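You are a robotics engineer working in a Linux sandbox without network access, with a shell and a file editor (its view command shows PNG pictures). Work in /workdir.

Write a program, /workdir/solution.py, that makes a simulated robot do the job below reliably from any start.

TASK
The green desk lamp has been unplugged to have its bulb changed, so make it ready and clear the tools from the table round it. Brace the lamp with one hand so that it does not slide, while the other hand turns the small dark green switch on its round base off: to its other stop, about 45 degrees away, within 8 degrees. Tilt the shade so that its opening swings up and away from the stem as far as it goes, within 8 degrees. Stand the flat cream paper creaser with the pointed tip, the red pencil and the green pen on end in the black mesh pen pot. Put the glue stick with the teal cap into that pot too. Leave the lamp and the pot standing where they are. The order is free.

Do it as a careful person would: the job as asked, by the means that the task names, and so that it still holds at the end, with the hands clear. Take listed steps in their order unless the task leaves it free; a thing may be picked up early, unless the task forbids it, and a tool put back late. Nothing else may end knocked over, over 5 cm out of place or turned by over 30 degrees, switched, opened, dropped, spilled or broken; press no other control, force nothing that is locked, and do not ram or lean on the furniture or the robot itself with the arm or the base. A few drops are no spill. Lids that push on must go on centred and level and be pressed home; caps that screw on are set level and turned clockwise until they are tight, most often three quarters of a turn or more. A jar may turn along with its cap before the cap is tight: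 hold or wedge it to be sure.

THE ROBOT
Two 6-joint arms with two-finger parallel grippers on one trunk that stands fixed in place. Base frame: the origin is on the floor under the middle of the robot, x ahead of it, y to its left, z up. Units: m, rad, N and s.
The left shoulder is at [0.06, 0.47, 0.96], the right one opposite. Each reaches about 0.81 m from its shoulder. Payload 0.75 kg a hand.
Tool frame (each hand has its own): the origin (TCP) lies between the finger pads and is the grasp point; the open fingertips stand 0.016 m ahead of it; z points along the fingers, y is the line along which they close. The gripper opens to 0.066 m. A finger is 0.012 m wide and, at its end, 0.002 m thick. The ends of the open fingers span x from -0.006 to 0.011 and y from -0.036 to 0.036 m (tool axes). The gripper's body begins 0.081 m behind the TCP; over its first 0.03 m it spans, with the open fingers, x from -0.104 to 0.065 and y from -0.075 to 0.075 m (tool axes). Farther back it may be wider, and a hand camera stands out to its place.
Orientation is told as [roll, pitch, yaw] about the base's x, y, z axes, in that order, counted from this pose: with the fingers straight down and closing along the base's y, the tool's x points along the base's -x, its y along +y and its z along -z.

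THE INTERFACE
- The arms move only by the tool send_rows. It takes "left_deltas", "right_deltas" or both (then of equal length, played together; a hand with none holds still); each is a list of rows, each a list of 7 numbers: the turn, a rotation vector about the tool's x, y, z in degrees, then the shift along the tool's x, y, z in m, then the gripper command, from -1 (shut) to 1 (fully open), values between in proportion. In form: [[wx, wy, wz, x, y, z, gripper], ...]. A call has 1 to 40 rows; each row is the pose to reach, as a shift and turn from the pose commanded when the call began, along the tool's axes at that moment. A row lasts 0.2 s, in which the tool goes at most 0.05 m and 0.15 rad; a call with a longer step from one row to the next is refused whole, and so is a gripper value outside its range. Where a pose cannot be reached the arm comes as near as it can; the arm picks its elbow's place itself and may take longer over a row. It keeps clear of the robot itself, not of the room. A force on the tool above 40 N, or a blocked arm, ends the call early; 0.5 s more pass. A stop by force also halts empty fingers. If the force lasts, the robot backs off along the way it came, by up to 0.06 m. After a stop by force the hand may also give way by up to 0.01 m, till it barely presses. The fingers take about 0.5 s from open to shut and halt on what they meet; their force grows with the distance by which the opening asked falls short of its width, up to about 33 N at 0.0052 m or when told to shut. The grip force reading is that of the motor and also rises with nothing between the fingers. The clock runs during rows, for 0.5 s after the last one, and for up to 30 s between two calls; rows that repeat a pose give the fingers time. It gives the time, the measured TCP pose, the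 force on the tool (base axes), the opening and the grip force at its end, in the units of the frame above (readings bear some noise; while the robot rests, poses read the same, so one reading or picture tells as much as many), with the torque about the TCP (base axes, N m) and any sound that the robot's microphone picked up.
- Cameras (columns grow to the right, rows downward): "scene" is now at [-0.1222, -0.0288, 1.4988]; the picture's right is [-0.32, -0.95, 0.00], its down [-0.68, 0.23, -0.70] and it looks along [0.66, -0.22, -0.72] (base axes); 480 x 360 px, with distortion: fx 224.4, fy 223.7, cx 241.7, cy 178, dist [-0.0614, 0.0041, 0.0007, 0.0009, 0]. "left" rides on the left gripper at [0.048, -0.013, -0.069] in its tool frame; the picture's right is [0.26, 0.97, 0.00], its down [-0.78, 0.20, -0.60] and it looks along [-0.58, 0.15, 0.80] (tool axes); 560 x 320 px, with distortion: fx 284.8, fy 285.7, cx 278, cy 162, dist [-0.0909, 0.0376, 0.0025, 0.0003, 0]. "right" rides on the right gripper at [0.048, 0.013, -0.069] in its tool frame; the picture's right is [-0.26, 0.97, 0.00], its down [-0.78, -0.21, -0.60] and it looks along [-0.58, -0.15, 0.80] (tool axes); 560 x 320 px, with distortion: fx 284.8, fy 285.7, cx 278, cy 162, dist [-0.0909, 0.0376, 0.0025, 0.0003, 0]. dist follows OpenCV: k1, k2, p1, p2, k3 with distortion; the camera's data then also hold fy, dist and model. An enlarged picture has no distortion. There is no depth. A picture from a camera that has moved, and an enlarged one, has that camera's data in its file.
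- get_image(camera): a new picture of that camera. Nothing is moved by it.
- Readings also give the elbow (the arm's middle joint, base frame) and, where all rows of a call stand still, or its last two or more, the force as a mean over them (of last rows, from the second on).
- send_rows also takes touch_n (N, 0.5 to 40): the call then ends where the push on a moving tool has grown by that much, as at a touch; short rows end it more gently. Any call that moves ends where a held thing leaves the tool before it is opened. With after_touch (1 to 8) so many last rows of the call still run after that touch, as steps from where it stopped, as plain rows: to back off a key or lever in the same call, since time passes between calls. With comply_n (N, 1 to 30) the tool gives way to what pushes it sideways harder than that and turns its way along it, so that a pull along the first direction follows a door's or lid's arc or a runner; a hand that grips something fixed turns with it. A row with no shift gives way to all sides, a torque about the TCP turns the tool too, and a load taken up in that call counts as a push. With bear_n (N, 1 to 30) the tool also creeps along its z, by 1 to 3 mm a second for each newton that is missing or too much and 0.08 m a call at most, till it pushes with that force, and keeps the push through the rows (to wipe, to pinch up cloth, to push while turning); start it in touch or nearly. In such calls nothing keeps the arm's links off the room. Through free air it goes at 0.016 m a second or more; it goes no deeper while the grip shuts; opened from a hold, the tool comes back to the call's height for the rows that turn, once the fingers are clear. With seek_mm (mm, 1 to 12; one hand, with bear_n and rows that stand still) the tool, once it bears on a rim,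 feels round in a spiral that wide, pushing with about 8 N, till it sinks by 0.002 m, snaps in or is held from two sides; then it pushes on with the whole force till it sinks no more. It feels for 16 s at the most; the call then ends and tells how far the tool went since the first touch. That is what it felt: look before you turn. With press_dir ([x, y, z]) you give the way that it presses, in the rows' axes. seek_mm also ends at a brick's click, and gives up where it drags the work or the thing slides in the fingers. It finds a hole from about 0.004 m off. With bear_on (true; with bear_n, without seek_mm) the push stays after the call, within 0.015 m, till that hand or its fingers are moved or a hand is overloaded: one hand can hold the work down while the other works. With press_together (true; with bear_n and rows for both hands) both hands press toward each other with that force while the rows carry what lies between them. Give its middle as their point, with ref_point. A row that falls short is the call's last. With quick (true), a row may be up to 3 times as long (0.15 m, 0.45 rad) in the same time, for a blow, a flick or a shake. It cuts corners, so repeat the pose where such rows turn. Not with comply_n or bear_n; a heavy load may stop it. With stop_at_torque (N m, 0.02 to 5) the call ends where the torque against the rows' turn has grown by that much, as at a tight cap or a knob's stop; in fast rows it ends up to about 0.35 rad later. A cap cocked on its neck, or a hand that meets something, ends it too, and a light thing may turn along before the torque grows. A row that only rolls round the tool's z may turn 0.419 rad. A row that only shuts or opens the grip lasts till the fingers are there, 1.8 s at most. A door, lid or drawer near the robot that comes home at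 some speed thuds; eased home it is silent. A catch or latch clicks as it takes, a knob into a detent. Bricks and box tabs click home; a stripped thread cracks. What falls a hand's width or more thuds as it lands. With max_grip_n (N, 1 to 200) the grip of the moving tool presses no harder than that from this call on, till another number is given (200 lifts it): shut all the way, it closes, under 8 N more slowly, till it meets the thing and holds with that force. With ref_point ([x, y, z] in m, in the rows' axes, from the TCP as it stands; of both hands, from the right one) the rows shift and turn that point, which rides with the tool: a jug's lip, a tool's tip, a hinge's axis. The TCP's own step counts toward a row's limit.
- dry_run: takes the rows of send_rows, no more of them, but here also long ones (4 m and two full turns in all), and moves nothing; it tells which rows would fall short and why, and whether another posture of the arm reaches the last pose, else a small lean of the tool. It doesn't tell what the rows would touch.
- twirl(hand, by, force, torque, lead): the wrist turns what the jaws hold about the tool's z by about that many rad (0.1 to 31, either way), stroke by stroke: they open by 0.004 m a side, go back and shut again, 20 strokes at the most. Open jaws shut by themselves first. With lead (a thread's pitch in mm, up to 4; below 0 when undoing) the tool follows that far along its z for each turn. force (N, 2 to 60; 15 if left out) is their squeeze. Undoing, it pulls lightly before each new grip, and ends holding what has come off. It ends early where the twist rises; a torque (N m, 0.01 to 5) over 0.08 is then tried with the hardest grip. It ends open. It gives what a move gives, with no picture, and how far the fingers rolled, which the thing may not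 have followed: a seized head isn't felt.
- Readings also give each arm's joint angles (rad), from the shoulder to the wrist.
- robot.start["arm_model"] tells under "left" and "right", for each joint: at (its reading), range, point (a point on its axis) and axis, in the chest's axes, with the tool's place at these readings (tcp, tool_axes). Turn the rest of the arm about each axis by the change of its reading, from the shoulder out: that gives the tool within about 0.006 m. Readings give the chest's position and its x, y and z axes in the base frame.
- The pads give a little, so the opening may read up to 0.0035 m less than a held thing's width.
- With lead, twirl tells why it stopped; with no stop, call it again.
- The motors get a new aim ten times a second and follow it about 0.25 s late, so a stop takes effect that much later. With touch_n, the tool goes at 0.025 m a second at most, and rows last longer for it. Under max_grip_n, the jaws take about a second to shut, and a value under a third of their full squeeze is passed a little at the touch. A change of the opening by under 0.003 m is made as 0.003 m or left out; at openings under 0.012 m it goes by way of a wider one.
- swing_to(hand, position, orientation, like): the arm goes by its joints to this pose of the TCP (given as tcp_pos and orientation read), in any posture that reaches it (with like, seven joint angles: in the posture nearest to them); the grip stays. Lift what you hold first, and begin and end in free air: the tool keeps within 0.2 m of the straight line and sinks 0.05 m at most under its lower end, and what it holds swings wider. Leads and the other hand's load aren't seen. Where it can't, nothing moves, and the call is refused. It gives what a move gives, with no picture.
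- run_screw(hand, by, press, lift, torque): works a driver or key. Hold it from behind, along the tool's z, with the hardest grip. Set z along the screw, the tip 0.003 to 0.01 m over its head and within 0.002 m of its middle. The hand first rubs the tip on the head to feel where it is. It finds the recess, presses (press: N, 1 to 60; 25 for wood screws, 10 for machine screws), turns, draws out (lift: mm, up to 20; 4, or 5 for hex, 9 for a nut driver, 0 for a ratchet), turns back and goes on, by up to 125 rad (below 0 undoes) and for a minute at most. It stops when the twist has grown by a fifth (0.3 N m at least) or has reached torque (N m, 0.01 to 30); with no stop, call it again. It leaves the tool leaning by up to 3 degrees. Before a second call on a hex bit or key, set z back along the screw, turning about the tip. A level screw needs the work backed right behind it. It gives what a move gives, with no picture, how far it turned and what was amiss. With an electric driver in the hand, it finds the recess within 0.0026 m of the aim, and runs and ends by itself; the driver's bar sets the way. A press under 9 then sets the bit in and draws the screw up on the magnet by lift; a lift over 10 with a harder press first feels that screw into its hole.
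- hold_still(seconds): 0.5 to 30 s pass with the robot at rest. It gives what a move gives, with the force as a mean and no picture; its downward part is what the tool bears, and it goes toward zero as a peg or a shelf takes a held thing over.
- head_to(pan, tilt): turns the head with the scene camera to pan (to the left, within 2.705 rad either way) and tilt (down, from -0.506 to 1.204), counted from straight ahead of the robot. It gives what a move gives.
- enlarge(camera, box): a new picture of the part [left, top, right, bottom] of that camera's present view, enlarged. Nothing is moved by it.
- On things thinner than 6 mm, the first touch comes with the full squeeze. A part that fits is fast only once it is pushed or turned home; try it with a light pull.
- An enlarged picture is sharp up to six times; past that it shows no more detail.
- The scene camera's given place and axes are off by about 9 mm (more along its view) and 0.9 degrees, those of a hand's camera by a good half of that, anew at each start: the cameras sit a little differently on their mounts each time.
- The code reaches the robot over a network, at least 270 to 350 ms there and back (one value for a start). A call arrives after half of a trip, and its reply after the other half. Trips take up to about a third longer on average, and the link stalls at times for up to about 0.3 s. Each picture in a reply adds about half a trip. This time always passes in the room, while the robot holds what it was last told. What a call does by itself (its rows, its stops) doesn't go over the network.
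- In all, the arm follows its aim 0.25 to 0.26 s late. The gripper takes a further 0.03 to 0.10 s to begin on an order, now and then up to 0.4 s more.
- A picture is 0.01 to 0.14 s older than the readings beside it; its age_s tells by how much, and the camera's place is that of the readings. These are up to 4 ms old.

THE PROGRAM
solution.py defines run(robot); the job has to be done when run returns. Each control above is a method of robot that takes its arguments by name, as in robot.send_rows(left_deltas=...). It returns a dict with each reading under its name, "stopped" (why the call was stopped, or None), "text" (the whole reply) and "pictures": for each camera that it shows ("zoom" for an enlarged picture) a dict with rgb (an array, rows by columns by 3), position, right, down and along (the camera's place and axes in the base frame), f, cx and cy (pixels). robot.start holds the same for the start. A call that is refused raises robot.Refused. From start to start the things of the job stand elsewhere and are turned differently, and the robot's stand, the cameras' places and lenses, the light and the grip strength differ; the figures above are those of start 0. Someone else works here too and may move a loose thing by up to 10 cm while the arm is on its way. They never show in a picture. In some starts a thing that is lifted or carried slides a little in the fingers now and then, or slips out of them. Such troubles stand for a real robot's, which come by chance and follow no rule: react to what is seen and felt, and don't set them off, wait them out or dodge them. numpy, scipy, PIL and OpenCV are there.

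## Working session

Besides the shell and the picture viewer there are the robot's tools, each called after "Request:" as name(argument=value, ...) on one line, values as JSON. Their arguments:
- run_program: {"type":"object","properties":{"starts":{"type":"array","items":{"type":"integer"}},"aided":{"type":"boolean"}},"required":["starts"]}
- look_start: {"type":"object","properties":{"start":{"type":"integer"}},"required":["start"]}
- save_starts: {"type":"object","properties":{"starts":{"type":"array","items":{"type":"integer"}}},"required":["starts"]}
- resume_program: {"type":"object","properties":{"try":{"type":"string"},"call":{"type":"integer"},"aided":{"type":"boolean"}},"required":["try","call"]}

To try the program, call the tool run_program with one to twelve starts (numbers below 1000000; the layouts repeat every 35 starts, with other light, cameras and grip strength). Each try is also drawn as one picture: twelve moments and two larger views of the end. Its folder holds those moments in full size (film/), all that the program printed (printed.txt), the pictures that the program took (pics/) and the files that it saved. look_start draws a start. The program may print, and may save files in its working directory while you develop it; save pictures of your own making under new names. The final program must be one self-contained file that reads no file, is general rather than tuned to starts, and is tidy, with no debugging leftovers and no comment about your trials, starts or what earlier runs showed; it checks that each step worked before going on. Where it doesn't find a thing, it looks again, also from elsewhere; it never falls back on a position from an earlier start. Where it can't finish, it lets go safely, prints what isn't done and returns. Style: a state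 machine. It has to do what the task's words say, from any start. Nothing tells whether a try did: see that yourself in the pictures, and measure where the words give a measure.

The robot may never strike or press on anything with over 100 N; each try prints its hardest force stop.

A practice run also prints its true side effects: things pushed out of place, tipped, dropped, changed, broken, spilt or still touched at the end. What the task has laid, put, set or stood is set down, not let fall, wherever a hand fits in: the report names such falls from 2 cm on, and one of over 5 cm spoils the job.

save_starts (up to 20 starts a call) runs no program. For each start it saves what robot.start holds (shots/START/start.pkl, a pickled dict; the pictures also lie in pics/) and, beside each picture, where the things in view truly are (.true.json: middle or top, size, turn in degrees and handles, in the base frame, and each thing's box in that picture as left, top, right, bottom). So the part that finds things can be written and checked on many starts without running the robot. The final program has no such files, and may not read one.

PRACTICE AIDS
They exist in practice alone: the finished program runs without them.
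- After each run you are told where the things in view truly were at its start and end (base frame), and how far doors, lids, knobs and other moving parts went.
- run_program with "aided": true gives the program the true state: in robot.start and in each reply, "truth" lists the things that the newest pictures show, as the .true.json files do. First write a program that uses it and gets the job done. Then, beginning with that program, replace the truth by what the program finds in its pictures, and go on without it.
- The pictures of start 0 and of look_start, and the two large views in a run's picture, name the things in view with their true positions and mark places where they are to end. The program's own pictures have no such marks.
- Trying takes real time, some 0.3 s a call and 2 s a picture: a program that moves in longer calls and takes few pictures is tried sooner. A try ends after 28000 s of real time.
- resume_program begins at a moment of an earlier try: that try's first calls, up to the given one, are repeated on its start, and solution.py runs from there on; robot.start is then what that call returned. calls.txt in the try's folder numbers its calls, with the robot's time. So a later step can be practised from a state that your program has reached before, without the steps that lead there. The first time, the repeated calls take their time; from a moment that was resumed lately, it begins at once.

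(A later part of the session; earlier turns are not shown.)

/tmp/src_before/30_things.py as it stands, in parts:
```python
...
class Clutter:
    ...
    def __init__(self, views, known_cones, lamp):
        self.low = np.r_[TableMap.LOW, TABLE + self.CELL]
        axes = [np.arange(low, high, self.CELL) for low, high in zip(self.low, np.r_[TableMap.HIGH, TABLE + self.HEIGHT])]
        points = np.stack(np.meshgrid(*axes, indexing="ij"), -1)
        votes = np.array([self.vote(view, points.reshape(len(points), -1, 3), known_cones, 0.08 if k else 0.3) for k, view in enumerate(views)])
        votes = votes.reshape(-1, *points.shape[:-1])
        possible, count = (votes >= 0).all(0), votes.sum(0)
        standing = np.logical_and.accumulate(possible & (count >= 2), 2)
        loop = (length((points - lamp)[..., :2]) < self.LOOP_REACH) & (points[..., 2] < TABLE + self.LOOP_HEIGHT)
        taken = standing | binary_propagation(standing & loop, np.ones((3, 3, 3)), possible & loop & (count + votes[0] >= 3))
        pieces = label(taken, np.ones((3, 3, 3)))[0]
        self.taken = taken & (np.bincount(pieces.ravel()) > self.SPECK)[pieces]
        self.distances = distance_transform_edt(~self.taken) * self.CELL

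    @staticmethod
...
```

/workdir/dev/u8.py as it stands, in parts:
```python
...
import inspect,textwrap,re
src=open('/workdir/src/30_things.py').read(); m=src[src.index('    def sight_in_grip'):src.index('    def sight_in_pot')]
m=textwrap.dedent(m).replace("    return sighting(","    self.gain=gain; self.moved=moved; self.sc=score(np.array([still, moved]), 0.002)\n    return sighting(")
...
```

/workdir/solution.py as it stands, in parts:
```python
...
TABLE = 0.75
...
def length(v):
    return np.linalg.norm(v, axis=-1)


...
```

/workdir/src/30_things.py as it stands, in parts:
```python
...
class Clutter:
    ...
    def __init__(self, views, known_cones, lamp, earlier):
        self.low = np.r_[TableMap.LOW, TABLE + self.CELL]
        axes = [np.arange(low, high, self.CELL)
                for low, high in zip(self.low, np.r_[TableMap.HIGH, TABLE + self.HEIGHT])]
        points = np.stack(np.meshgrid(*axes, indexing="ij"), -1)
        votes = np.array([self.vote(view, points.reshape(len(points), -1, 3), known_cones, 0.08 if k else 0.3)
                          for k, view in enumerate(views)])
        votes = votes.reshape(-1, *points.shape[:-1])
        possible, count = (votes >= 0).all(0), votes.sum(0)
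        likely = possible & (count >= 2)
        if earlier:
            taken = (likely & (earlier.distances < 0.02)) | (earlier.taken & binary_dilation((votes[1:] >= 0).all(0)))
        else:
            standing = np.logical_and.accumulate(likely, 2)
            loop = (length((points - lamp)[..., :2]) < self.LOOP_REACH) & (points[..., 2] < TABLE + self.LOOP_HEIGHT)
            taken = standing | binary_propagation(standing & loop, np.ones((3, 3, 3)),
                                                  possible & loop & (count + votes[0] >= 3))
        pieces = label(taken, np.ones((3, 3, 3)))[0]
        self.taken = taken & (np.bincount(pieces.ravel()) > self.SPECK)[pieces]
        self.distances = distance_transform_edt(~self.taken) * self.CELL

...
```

View /tmp/m2.png

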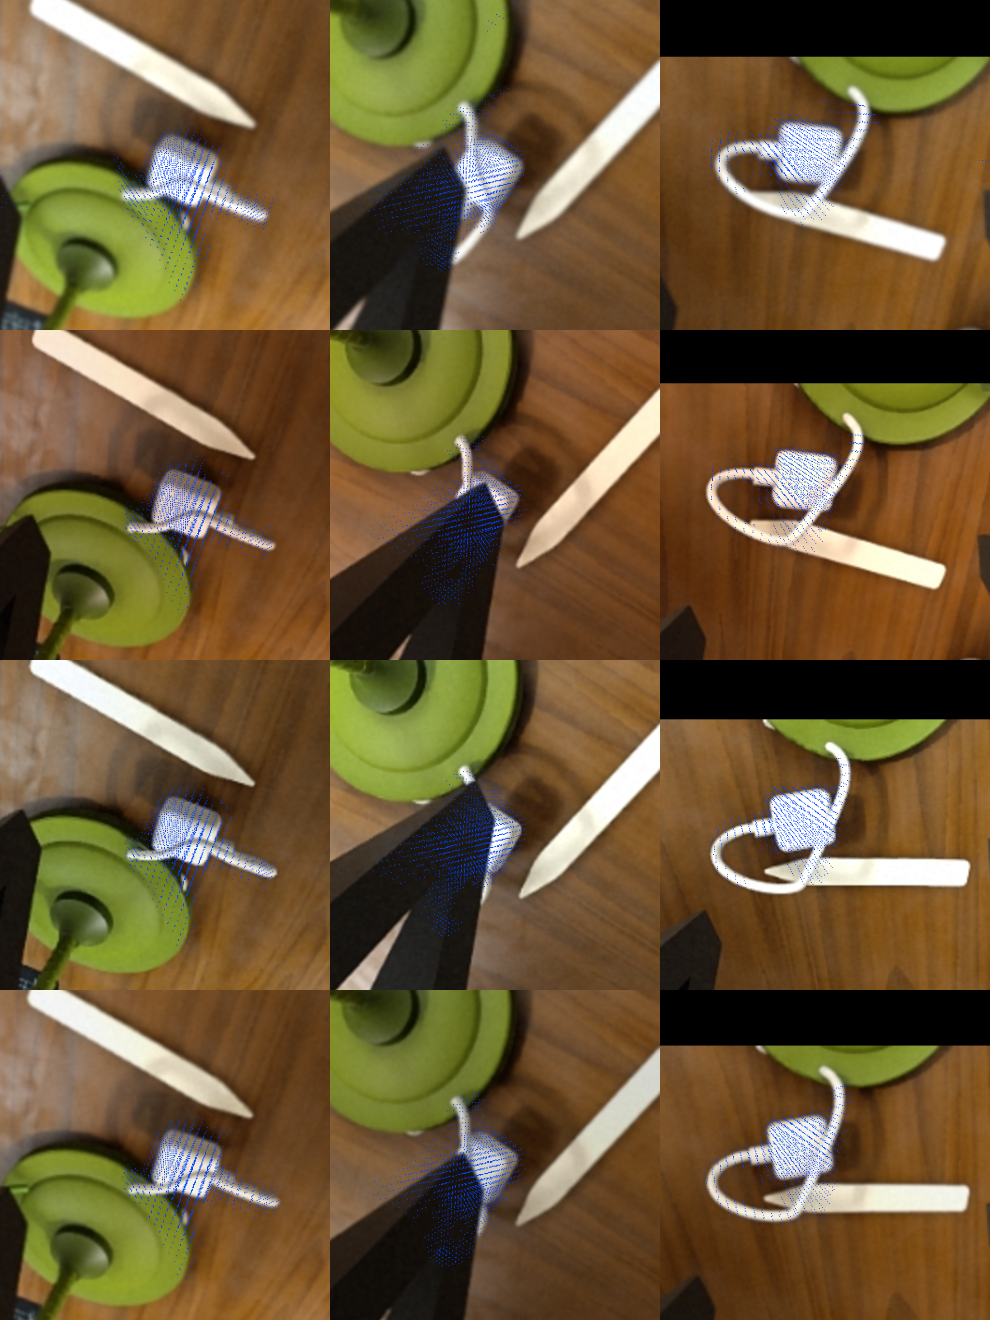

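```bash
cd /workdir && python3 - <<'E'
def sub(f,a,b):
    s=open(f).read(); assert s.count(a)==1,(f,a,s.count(a)); open(f,'w').write(s.replace(a,b))
sub('src/30_things.py','''        likely = possible & (count >= 2)
        if earlier:
            taken = (likely & (earlier.distances < 0.02)) | (earlier.taken & binary_dilation((votes[1:] >= 0).all(0)))
        else:
            standing = np.logical_and.accumulate(likely, 2)
            loop = (length((points - lamp)[..., :2]) < self.LOOP_REACH) & (points[..., 2] < TABLE + self.LOOP_HEIGHT)
            taken = standing | binary_propagation(standing & loop, np.ones((3, 3, 3)),
                                                  possible & loop & (count + votes[0] >= 3))
''','''        standing = np.logical_and.accumulate(possible & (count >= 2), 2)
        loop = (length((points - lamp)[..., :2]) < self.LOOP_REACH) & (points[..., 2] < TABLE + self.LOOP_HEIGHT)
        taken = standing | binary_propagation(standing & loop, np.ones((3, 3, 3)),
                                              possible & loop & (count + votes[0] >= 3))
        if earlier:
            taken = (taken & (earlier.distances < 0.02)) | (earlier.taken & binary_dilation((votes[1:] >= 0).all(0)))
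''')
E
cat src/*.py > solution.py; cp solution.py dev/final_045.py; python3 -c "import solution"; diff dev/final_040.py solution.py; awk 'length>120' solution.py; ls runs | grep -E "start(38[5-9]|39[0-9]|4[01][0-9])$"
```

```text
13c13
< from scipy.ndimage import binary_propagation, distance_transform_edt, label, map_coordinates
---
> from scipy.ndimage import binary_dilation, binary_propagation, distance_transform_edt, label, map_coordinates
952c952,956
<     """The room taken by the pale things on the table (cord, plug, bottles), carved out of several pictures."""
---
>     """The room taken by the pale things on the table (cord, plug, bottles), carved out of several pictures.
> 
>     The first picture is the scene camera's. What an earlier clutter holds stays unless a hand's picture
>     denies it, and only what is close to it is added.
>     """
956c960
<     def __init__(self, views, known_cones, lamp):
---
>     def __init__(self, views, known_cones, lamp, earlier):
968a973,974
>         if earlier:
>             taken = (taken & (earlier.distances < 0.02)) | (earlier.taken & binary_dilation((votes[1:] >= 0).all(0)))
1481a1488,1493
>     def known_cones(self):
>         return self.lamp.cones() + self.pot.cones() + self.tool_cones("table")
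> 
>     def note_clutter(self, hand_views):
>         self.clutter = Clutter([self.table] + hand_views, self.known_cones(), self.lamp.frame()[0], self.clutter)
> 
1484,1487c1496,1497
<         tools = self.tool_cones("table")
<         known = self.lamp.cones() + self.pot.cones() + tools
<         self.clutter = Clutter([self.table] + hand_views, known, self.lamp.frame()[0])
<         self.footholds = np.array([end for cone in known for end in cone[:2] if end[2] < TABLE + 0.015])
---
>         self.note_clutter(hand_views)
>         self.footholds = np.array([end for cone in self.known_cones() for end in cone[:2] if end[2] < TABLE + 0.015])
1490c1500,1501
<         background = self.table.unmasked().hide([cone_corners(*cone) for cone in grown(tools, 0.008)])
---
>         tools = grown(self.tool_cones("table"), 0.008)
>         background = self.table.unmasked().hide([cone_corners(*cone) for cone in tools])
1727a1739,1743
>     def cramped(self, grasp):
>         """Whether a grasp takes the arm close to the clutter."""
>         centres, radii = arm_balls(grasp.arm.side, grasp.q, hand_balls(grasp.arm.side, grasp.opening))
>         return (self.clutter.distance(centres) - radii).min() < 0.012
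> 
1773c1789
<         self.failed, self.setbacks = None, 0
---
>         self.failed, self.setbacks, self.inspected = None, 0, False
2037c2053,2055
<         arm = self.grasp.arm
---
>         if self.desk.cramped(self.grasp) and not self.inspected:
>             return self.inspect
>         arm, self.inspected = self.grasp.arm, False
2053a2072,2081
> 
>     def inspect(self):
>         """Look round the tool's two halves from four sides: the cord may have shifted, and glare passes for a thing."""
>         arm, self.inspected = self.grasp.arm, True
>         halves = [at_height((self.tool.centre + end) / 2, TABLE + 0.06) for end in self.tool.ends()]
>         views = [self.look(arm, half, 0.32, slant - UP) for half, slant in zip(2 * halves, ring(0, 0.6, 4))]
>         self.withdraw(arm)
>         self.fresh_table()
>         self.desk.note_clutter(views)
>         return self.reach
```

Request:
run_program(starts=[385,386,387,388,389,390,391,392,393,394,395,396])

```text
start 385: the program ran to its end; ended at 852 s after 279 calls; force stops 0; side effects: none; picture: runs/045_start385/film.png
truly, at the start (base frame, m): green desk lamp middle [0.53, -0.03, 0.939], turned -90.0 degrees; lamp switch middle [0.512, 0.039, 0.79], turned to 45.0 degrees (shut 0.0, open 45.0); lamp shade middle [0.492, -0.05, 1.063], turned to 0.1 degrees (shut -35.0, open 20.0); bone folder middle [0.522, -0.172, 0.752], turned 163.0 degrees; pen pot middle [0.44, 0.14, 0.799], turned 108.0 degrees; pencil middle [0.321, 0.111, 0.754], turned 112.0 degrees; pen middle [0.353, -0.069, 0.755], turned 175.0 degrees; glue stick middle [0.411, -0.014, 0.798], turned 170.0 degrees
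truly, at the end (base frame, m): green desk lamp middle [0.528, -0.031, 0.939], turned -91.0 degrees; lamp switch middle [0.503, 0.044, 0.782], turned to -0.0 degrees (shut 0.0, open 45.0); lamp shade middle [0.462, -0.05, 1.095], turned to -34.3 degrees (shut -35.0, open 20.0); bone folder middle [0.439, 0.157, 0.83], turned -143.0 degrees; pen pot middle [0.44, 0.14, 0.799], turned 108.0 degrees; pencil middle [0.466, 0.134, 0.835], turned -44.0 degrees; pen middle [0.436, 0.136, 0.814], turned -111.0 degrees; glue stick middle [0.451, 0.126, 0.803], turned 73.0 degrees
truly, parts that move: lamp switch turns from 0 (shut) to 45 (open) degrees: 45 at the start, 0 to 45 on the way, -0 at the end; lamp shade turns from -35 (shut) to 20 (open) degrees: 0.1 at the start, -35 to 0.7 on the way, -34.3 at the end; glue gun switch slides from 0 (shut) to 7 (open) mm: 0 at the start, 0 to 0 on the way, 0 at the end
Setback in take: the right arm was stopped: stopped in row 9 (right hand): the held thing left the tool; the commanded pose is now the measured one.
The job is done.

start 386: the program ran to its end; ended at 778 s after 265 calls; force stops 0; side effects: none; picture: runs/045_start386/film.png
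truly, at the start (base frame, m): green desk lamp middle [0.469, -0.044, 0.939], turned -171.0 degrees; lamp shade middle [0.443, -0.01, 1.063], turned to 0.0 degrees (shut -35.0, open 20.0); bone folder middle [0.458, -0.267, 0.752], turned -76.0 degrees; pen pot middle [0.372, 0.276, 0.799], turned 96.0 degrees; pencil middle [0.329, 0.158, 0.754], turned 17.0 degrees; pen middle [0.358, 0.092, 0.755], turned -172.0 degrees; glue stick middle [0.332, -0.014, 0.798], turned 167.0 degrees
truly, at the end (base frame, m): green desk lamp middle [0.469, -0.043, 0.939], turned -172.0 degrees; lamp shade middle [0.44, 0.021, 1.095], turned to -34.7 degrees (shut -35.0, open 20.0); bone folder middle [0.388, 0.28, 0.829], turned -112.0 degrees; pen pot middle [0.372, 0.276, 0.799], turned 96.0 degrees; pencil middle [0.38, 0.304, 0.836], turned -135.0 degrees; pen middle [0.37, 0.27, 0.813], turned -118.0 degrees; glue stick middle [0.354, 0.275, 0.802], turned -37.0 degrees
truly, parts that move: lamp shade turns from -35 (shut) to 20 (open) degrees: 0 at the start, -35 to 0.7 on the way, -34.7 at the end; lamp switch turns from 0 (shut) to 45 (open) degrees: 45 at the start, -0 to 45 on the way, -0 at the end; glue gun trigger slides from 0 (shut) to 12 (open) mm: -0 at the start, -0 to -0 on the way, -0 at the end; glue gun switch slides from 0 (shut) to 7 (open) mm: 0 at the start, 0 to 0 on the way, 0 at the end
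Setback in reach: the pen is not where it was.
The job is done.

start 387: the program ran to its end; ended at 820 s after 292 calls; force stops 0; side effects: none; picture: runs/045_start387/film.png
truly, at the start (base frame, m): green desk lamp middle [0.58, -0.03, 0.939], turned -90.0 degrees; lamp shade middle [0.542, -0.05, 1.063], turned to 0.1 degrees (shut -35.0, open 20.0); bone folder middle [0.519, -0.294, 0.752], turned -157.0 degrees; pen pot middle [0.508, 0.257, 0.799], turned 99.0 degrees; pencil middle [0.405, 0.169, 0.754], turned 120.0 degrees; pen middle [0.349, -0.038, 0.755], turned -72.0 degrees; glue stick middle [0.468, -0.079, 0.798], turned 4.0 degrees
truly, at the end (base frame, m): green desk lamp middle [0.579, -0.029, 0.939], turned -90.0 degrees; lamp switch middle [0.553, 0.046, 0.782], turned to -0.0 degrees (shut 0.0, open 45.0); lamp shade middle [0.512, -0.048, 1.095], turned to -34.4 degrees (shut -35.0, open 20.0); bone folder middle [0.511, 0.268, 0.827], turned -132.0 degrees; pen pot middle [0.508, 0.257, 0.799], turned 99.0 degrees; pencil middle [0.537, 0.246, 0.838], turned -75.0 degrees; pen middle [0.515, 0.257, 0.813], turned 131.0 degrees; glue stick middle [0.508, 0.234, 0.802], turned 43.0 degrees
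truly, parts that move: lamp shade turns from -35 (shut) to 20 (open) degrees: 0.1 at the start, -35 to 0.7 on the way, -34.4 at the end; lamp switch turns from 0 (shut) to 45 (open) degrees: 45 at the start, 0 to 45 on the way, -0 at the end
The job is done.

start 388: the program ran to its end; ended at 715 s after 260 calls; force stops 0; side effects: none; picture: runs/045_start388/film.png
truly, at the start (base frame, m): green desk lamp middle [0.506, -0.047, 0.939], turned -2.0 degrees; lamp switch middle [0.436, -0.062, 0.79], turned to 45.0 degrees (shut 0.0, open 45.0); lamp shade middle [0.524, -0.085, 1.063], turned to 0.0 degrees (shut -35.0, open 20.0); bone folder middle [0.485, -0.286, 0.752], turned -107.0 degrees; pen pot middle [0.496, 0.248, 0.799], turned 10.0 degrees; pencil middle [0.299, 0.256, 0.754], turned 87.0 degrees; pen middle [0.383, 0.096, 0.755], turned -28.0 degrees; glue stick middle [0.337, -0.059, 0.798], turned -98.0 degrees
truly, at the end (base frame, m): green desk lamp middle [0.506, -0.047, 0.939], turned 2.0 degrees; lamp switch middle [0.433, -0.076, 0.782], turned to -0.0 degrees (shut 0.0, open 45.0); lamp shade middle [0.528, -0.113, 1.095], turned to -34.7 degrees (shut -35.0, open 20.0); bone folder middle [0.509, 0.234, 0.83], turned 70.0 degrees; pen pot middle [0.496, 0.248, 0.799], turned 10.0 degrees; pencil middle [0.516, 0.265, 0.831], turned -15.0 degrees; pen middle [0.485, 0.249, 0.813], turned 49.0 degrees; glue stick middle [0.493, 0.231, 0.803], turned -125.0 degrees
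truly, parts that move: lamp switch turns from 0 (shut) to 45 (open) degrees: 45 at the start, 0 to 45 on the way, -0 at the end; lamp shade turns from -35 (shut) to 20 (open) degrees: 0 at the start, -35 to 0.7 on the way, -34.7 at the end; glue gun switch slides from 0 (shut) to 7 (open) mm: 0 at the start, 0 to 0 on the way, 0 at the end
The job is done.

start 389: the program ran to its end; ended at 813 s after 276 calls; force stops 0; side effects: none; picture: runs/045_start389/film.png
truly, at the start (base frame, m): green desk lamp middle [0.547, -0.035, 0.941], turned 135.0 degrees; lamp shade middle [0.559, 0.005, 1.062], turned to 2.5 degrees (shut -35.0, open 20.0); bone folder middle [0.536, -0.206, 0.752], turned 169.0 degrees; pen pot middle [0.446, 0.203, 0.799], turned -104.0 degrees; pencil middle [0.379, 0.286, 0.754], turned -89.0 degrees; pen middle [0.299, -0.056, 0.755], turned -103.0 degrees; glue stick middle [0.382, -0.158, 0.798], turned -94.0 degrees
truly, at the end (base frame, m): green desk lamp middle [0.541, -0.028, 0.941], turned 138.0 degrees; lamp switch middle [0.612, -0.062, 0.783], turned to -0.0 degrees (shut 0.0, open 45.0); lamp shade middle [0.573, 0.037, 1.096], turned to -34.7 degrees (shut -35.0, open 20.0); bone folder middle [0.43, 0.178, 0.837], turned 83.0 degrees; pen pot middle [0.446, 0.203, 0.799], turned -104.0 degrees; pencil middle [0.432, 0.188, 0.828], turned 1.0 degrees; pen middle [0.441, 0.207, 0.812], turned -76.0 degrees; glue stick middle [0.459, 0.211, 0.802], turned -137.0 degrees
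truly, parts that move: lamp shade turns from -35 (shut) to 20 (open) degrees: 2.5 at the start, -35 to 3.3 on the way, -34.7 at the end; lamp switch turns from 0 (shut) to 45 (open) degrees: 45 at the start, 0 to 45 on the way, -0 at the end; glue gun trigger slides from 0 (shut) to 12 (open) mm: -0 at the start, -0 to -0 on the way, -0 at the end; glue gun switch slides from 0 (shut) to 7 (open) mm: 0 at the start, 0 to 0 on the way, 0 at the end
The job is done.

start 390: the program ran to its end; ended at 818 s after 284 calls; force stops 0; side effects: none; picture: runs/045_start390/film.png
truly, at the start (base frame, m): green desk lamp middle [0.59, -0.047, 0.939], turned -5.0 degrees; lamp shade middle [0.606, -0.086, 1.063], turned to 0.0 degrees (shut -35.0, open 20.0); bone folder middle [0.462, -0.276, 0.752], turned 91.0 degrees; pen pot middle [0.517, 0.349, 0.799], turned 12.0 degrees; pencil middle [0.381, 0.317, 0.754], turned -68.0 degrees; pen middle [0.362, 0.074, 0.755], turned 110.0 degrees; glue stick middle [0.461, -0.102, 0.798], turned 0.0 degrees
truly, at the end (base frame, m): green desk lamp middle [0.59, -0.046, 0.939], turned 1.0 degrees; lamp switch middle [0.515, -0.073, 0.782], turned to -0.0 degrees (shut 0.0, open 45.0); lamp shade middle [0.61, -0.113, 1.095], turned to -34.7 degrees (shut -35.0, open 20.0); bone folder middle [0.502, 0.345, 0.829], turned -127.0 degrees; pen pot middle [0.517, 0.349, 0.799], turned 12.0 degrees; pencil middle [0.512, 0.323, 0.834], turned 87.0 degrees; pen middle [0.518, 0.341, 0.814], turned -40.0 degrees; glue stick middle [0.538, 0.348, 0.802], turned -3.0 degrees
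truly, parts that move: lamp shade turns from -35 (shut) to 20 (open) degrees: 0 at the start, -35 to 0.7 on the way, -34.7 at the end; lamp switch turns from 0 (shut) to 45 (open) degrees: 45 at the start, 0 to 45 on the way, -0 at the end; glue gun trigger slides from 0 (shut) to 12 (open) mm: -0 at the start, -0 to -0 on the way, -0 at the end
The job is done.

start 391: the program ran to its end; ended at 834 s after 295 calls; force stops 0; side effects: none; picture: runs/045_start391/film.png
truly, at the start (base frame, m): green desk lamp middle [0.544, -0.055, 0.939], turned 163.0 degrees; lamp switch middle [0.615, -0.058, 0.79], turned to 45.0 degrees (shut 0.0, open 45.0); lamp shade middle [0.536, -0.013, 1.063], turned to 0.1 degrees (shut -35.0, open 20.0); bone folder middle [0.452, -0.321, 0.752], turned 95.0 degrees; pen pot middle [0.49, 0.275, 0.799], turned 45.0 degrees; pencil middle [0.323, 0.246, 0.754], turned 90.0 degrees; pen middle [0.341, 0.051, 0.755], turned 27.0 degrees; glue stick middle [0.306, -0.21, 0.798], turned 50.0 degrees
truly, at the end (base frame, m): green desk lamp middle [0.544, -0.056, 0.939], turned 164.0 degrees; lamp shade middle [0.544, 0.013, 1.095], turned to -34.7 degrees (shut -35.0, open 20.0); bone folder middle [0.483, 0.289, 0.829], turned 77.0 degrees; pen pot middle [0.49, 0.275, 0.799], turned 45.0 degrees; pencil middle [0.472, 0.264, 0.827], turned -12.0 degrees; pen middle [0.496, 0.274, 0.812], turned 139.0 degrees; glue stick middle [0.509, 0.287, 0.803], turned 27.0 degrees
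truly, parts that move: lamp switch turns from 0 (shut) to 45 (open) degrees: 45 at the start, 0 to 45 on the way, -0 at the end; lamp shade turns from -35 (shut) to 20 (open) degrees: 0.1 at the start, -35 to 0.9 on the way, -34.7 at the end; glue gun trigger slides from 0 (shut) to 12 (open) mm: -0 at the start, -0 to -0 on the way, -0 at the end; glue gun switch slides from 0 (shut) to 7 (open) mm: 0 at the start, 0 to 0 on the way, 0 at the end
The job is done.

start 392: the program ran to its end; ended at 815 s after 287 calls; force stops 0; side effects: none; picture: runs/045_start392/film.png
truly, at the start (base frame, m): green desk lamp middle [0.58, 0.02, 0.939], turned -90.0 degrees; lamp shade middle [0.542, 0.0, 1.063], turned to 0.1 degrees (shut -35.0, open 20.0); bone folder middle [0.557, -0.263, 0.752], turned 83.0 degrees; pen pot middle [0.557, 0.177, 0.799], turned -169.0 degrees; pencil middle [0.429, 0.303, 0.754], turned 144.0 degrees; pen middle [0.403, 0.076, 0.755], turned 109.0 degrees; glue stick middle [0.465, -0.064, 0.798], turned -109.0 degrees
truly, at the end (base frame, m): green desk lamp middle [0.581, 0.021, 0.939], turned -89.0 degrees; lamp switch middle [0.554, 0.095, 0.782], turned to -0.0 degrees (shut 0.0, open 45.0); lamp shade middle [0.515, 0.0, 1.094], turned to -33.5 degrees (shut -35.0, open 20.0); bone folder middle [0.565, 0.191, 0.831], turned 17.0 degrees; pen pot middle [0.557, 0.177, 0.799], turned -169.0 degrees; pencil middle [0.554, 0.147, 0.838], turned -46.0 degrees; pen middle [0.558, 0.171, 0.812], turned 107.0 degrees; glue stick middle [0.579, 0.167, 0.802], turned 161.0 degrees
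truly, parts that move: lamp shade turns from -35 (shut) to 20 (open) degrees: 0.1 at the start, -35 to 0.7 on the way, -33.5 at the end; lamp switch turns from 0 (shut) to 45 (open) degrees: 45 at the start, 0 to 45 on the way, -0 at the end
The job is done.

start 393: the program ran to its end; ended at 739 s after 262 calls; force stops 0; side effects: none; picture: runs/045_start393/film.png
truly, at the start (base frame, m): green desk lamp middle [0.531, 0.005, 0.939], turned -176.0 degrees; lamp switch middle [0.599, 0.028, 0.79], turned to 45.0 degrees (shut 0.0, open 45.0); lamp shade middle [0.508, 0.041, 1.063], turned to 0.1 degrees (shut -35.0, open 20.0); bone folder middle [0.447, -0.242, 0.752], turned -151.0 degrees; pen pot middle [0.456, 0.353, 0.799], turned 145.0 degrees; pencil middle [0.34, 0.15, 0.754], turned -124.0 degrees; pen middle [0.329, -0.025, 0.755], turned -94.0 degrees; glue stick middle [0.409, -0.06, 0.798], turned -109.0 degrees
truly, at the end (base frame, m): green desk lamp middle [0.527, 0.007, 0.939], turned -177.0 degrees; lamp switch middle [0.601, 0.037, 0.782], turned to -0.0 degrees (shut 0.0, open 45.0); lamp shade middle [0.505, 0.073, 1.095], turned to -34.7 degrees (shut -35.0, open 20.0); bone folder middle [0.465, 0.336, 0.826], turned 80.0 degrees; pen pot middle [0.456, 0.353, 0.799], turned 145.0 degrees; pencil middle [0.475, 0.37, 0.831], turned -11.0 degrees; pen middle [0.452, 0.35, 0.813], turned 77.0 degrees; glue stick middle [0.434, 0.358, 0.802], turned -152.0 degrees
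truly, parts that move: lamp switch turns from 0 (shut) to 45 (open) degrees: 45 at the start, -0 to 45 on the way, -0 at the end; lamp shade turns from -35 (shut) to 20 (open) degrees: 0.1 at the start, -35 to 0.8 on the way, -34.7 at the end; glue gun trigger slides from 0 (shut) to 12 (open) mm: -0 at the start, -0 to -0 on the way, -0 at the end; glue gun switch slides from 0 (shut) to 7 (open) mm: 0 at the start, 0 to 0 on the way, 0 at the end
The job is done.

start 394: the program ran to its end; ended at 824 s after 292 calls; force stops 0; side effects: none; picture: runs/045_start394/film.png
truly, at the start (base frame, m): green desk lamp middle [0.53, -0.03, 0.939], turned -90.0 degrees; lamp shade middle [0.492, -0.05, 1.063], turned to 0.1 degrees (shut -35.0, open 20.0); bone folder middle [0.463, -0.255, 0.752], turned -133.0 degrees; pen pot middle [0.478, 0.254, 0.799], turned 21.0 degrees; pencil middle [0.335, 0.082, 0.754], turned -117.0 degrees; pen middle [0.327, -0.051, 0.755], turned 32.0 degrees; glue stick middle [0.438, -0.155, 0.798], turned 20.0 degrees
truly, at the end (base frame, m): green desk lamp middle [0.53, -0.032, 0.939], turned -92.0 degrees; lamp switch middle [0.506, 0.043, 0.782], turned to -0.0 degrees (shut 0.0, open 45.0); lamp shade middle [0.463, -0.05, 1.094], turned to -33.7 degrees (shut -35.0, open 20.0); bone folder middle [0.476, 0.263, 0.835], turned 17.0 degrees; pen pot middle [0.478, 0.254, 0.799], turned 21.0 degrees; pencil middle [0.475, 0.238, 0.84], turned -41.0 degrees; pen middle [0.489, 0.244, 0.818], turned -36.0 degrees; glue stick middle [0.496, 0.268, 0.803], turned 159.0 degrees
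truly, parts that move: lamp shade turns from -35 (shut) to 20 (open) degrees: 0.1 at the start, -35 to 0.6 on the way, -33.7 at the end; lamp switch turns from 0 (shut) to 45 (open) degrees: 45 at the start, 0 to 45 on the way, -0 at the end
The job is done.

start 395: the program ran to its end; ended at 824 s after 286 calls; force stops 0; side effects: none; picture: runs/045_start395/film.png
truly, at the start (base frame, m): green desk lamp middle [0.519, -0.068, 0.939], turned -147.0 degrees; lamp switch middle [0.567, -0.015, 0.79], turned to 45.0 degrees (shut 0.0, open 45.0); lamp shade middle [0.482, -0.047, 1.063], turned to 0.1 degrees (shut -35.0, open 20.0); bone folder middle [0.485, -0.297, 0.752], turned 115.0 degrees; pen pot middle [0.433, 0.238, 0.799], turned -80.0 degrees; pencil middle [0.378, 0.149, 0.754], turned -170.0 degrees; pen middle [0.351, 0.006, 0.755], turned 103.0 degrees; glue stick middle [0.399, -0.253, 0.798], turned -18.0 degrees
truly, at the end (base frame, m): green desk lamp middle [0.518, -0.068, 0.939], turned -147.0 degrees; lamp shade middle [0.465, -0.022, 1.095], turned to -34.7 degrees (shut -35.0, open 20.0); bone folder middle [0.44, 0.243, 0.829], turned 173.0 degrees; pen pot middle [0.433, 0.238, 0.799], turned -80.0 degrees; pencil middle [0.419, 0.244, 0.839], turned -88.0 degrees; pen middle [0.447, 0.236, 0.814], turned -69.0 degrees; glue stick middle [0.433, 0.218, 0.802], turned -136.0 degrees
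truly, parts that move: lamp switch turns from 0 (shut) to 45 (open) degrees: 45 at the start, 0 to 45 on the way, -0 at the end; lamp shade turns from -35 (shut) to 20 (open) degrees: 0.1 at the start, -35 to 0.7 on the way, -34.7 at the end; glue gun trigger slides from 0 (shut) to 12 (open) mm: -0 at the start, -0 to -0 on the way, -0 at the end; glue gun switch slides from 0 (shut) to 7 (open) mm: 0 at the start, 0 to 0 on the way, 0 at the end
The job is done.

start 396: the program ran to its end; ended at 871 s after 299 calls; force stops 0; side effects: none; picture: runs/045_start396/film.png
truly, at the start (base frame, m): green desk lamp middle [0.463, -0.016, 0.939], turned 175.0 degrees; lamp shade middle [0.447, 0.023, 1.063], turned to 0.1 degrees (shut -35.0, open 20.0); bone folder middle [0.373, -0.237, 0.752], turned 31.0 degrees; pen pot middle [0.412, 0.349, 0.799], turned -161.0 degrees; pencil middle [0.341, 0.234, 0.754], turned 179.0 degrees; pen middle [0.264, 0.135, 0.755], turned 112.0 degrees; glue stick middle [0.25, -0.076, 0.798], turned 72.0 degrees
truly, at the end (base frame, m): green desk lamp middle [0.463, -0.013, 0.939], turned 174.0 degrees; lamp switch middle [0.54, 0.005, 0.782], turned to -0.0 degrees (shut 0.0, open 45.0); lamp shade middle [0.451, 0.055, 1.095], turned to -34.7 degrees (shut -35.0, open 20.0); bone folder middle [0.413, 0.35, 0.833], turned 85.0 degrees; pen pot middle [0.412, 0.349, 0.799], turned -161.0 degrees; pencil middle [0.399, 0.367, 0.828], turned 83.0 degrees; pen middle [0.418, 0.355, 0.812], turned -179.0 degrees; glue stick middle [0.415, 0.371, 0.803], turned -68.0 degrees
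truly, parts that move: lamp shade turns from -35 (shut) to 20 (open) degrees: 0.1 at the start, -35 to 0.8 on the way, -34.7 at the end; lamp switch turns from 0 (shut) to 45 (open) degrees: 45 at the start, 0 to 45 on the way, -0 at the end; glue gun trigger slides from 0 (shut) to 12 (open) mm: -0 at the start, -0 to -0 on the way, -0 at the end; glue gun switch slides from 0 (shut) to 7 (open) mm: 0 at the start, 0 to 0 on the way, 0 at the end
Setback in put_down: the right arm was stopped: stopped in row 15 (right hand): the held thing left the tool; the commanded pose is now the measured one.
The job is done.
```

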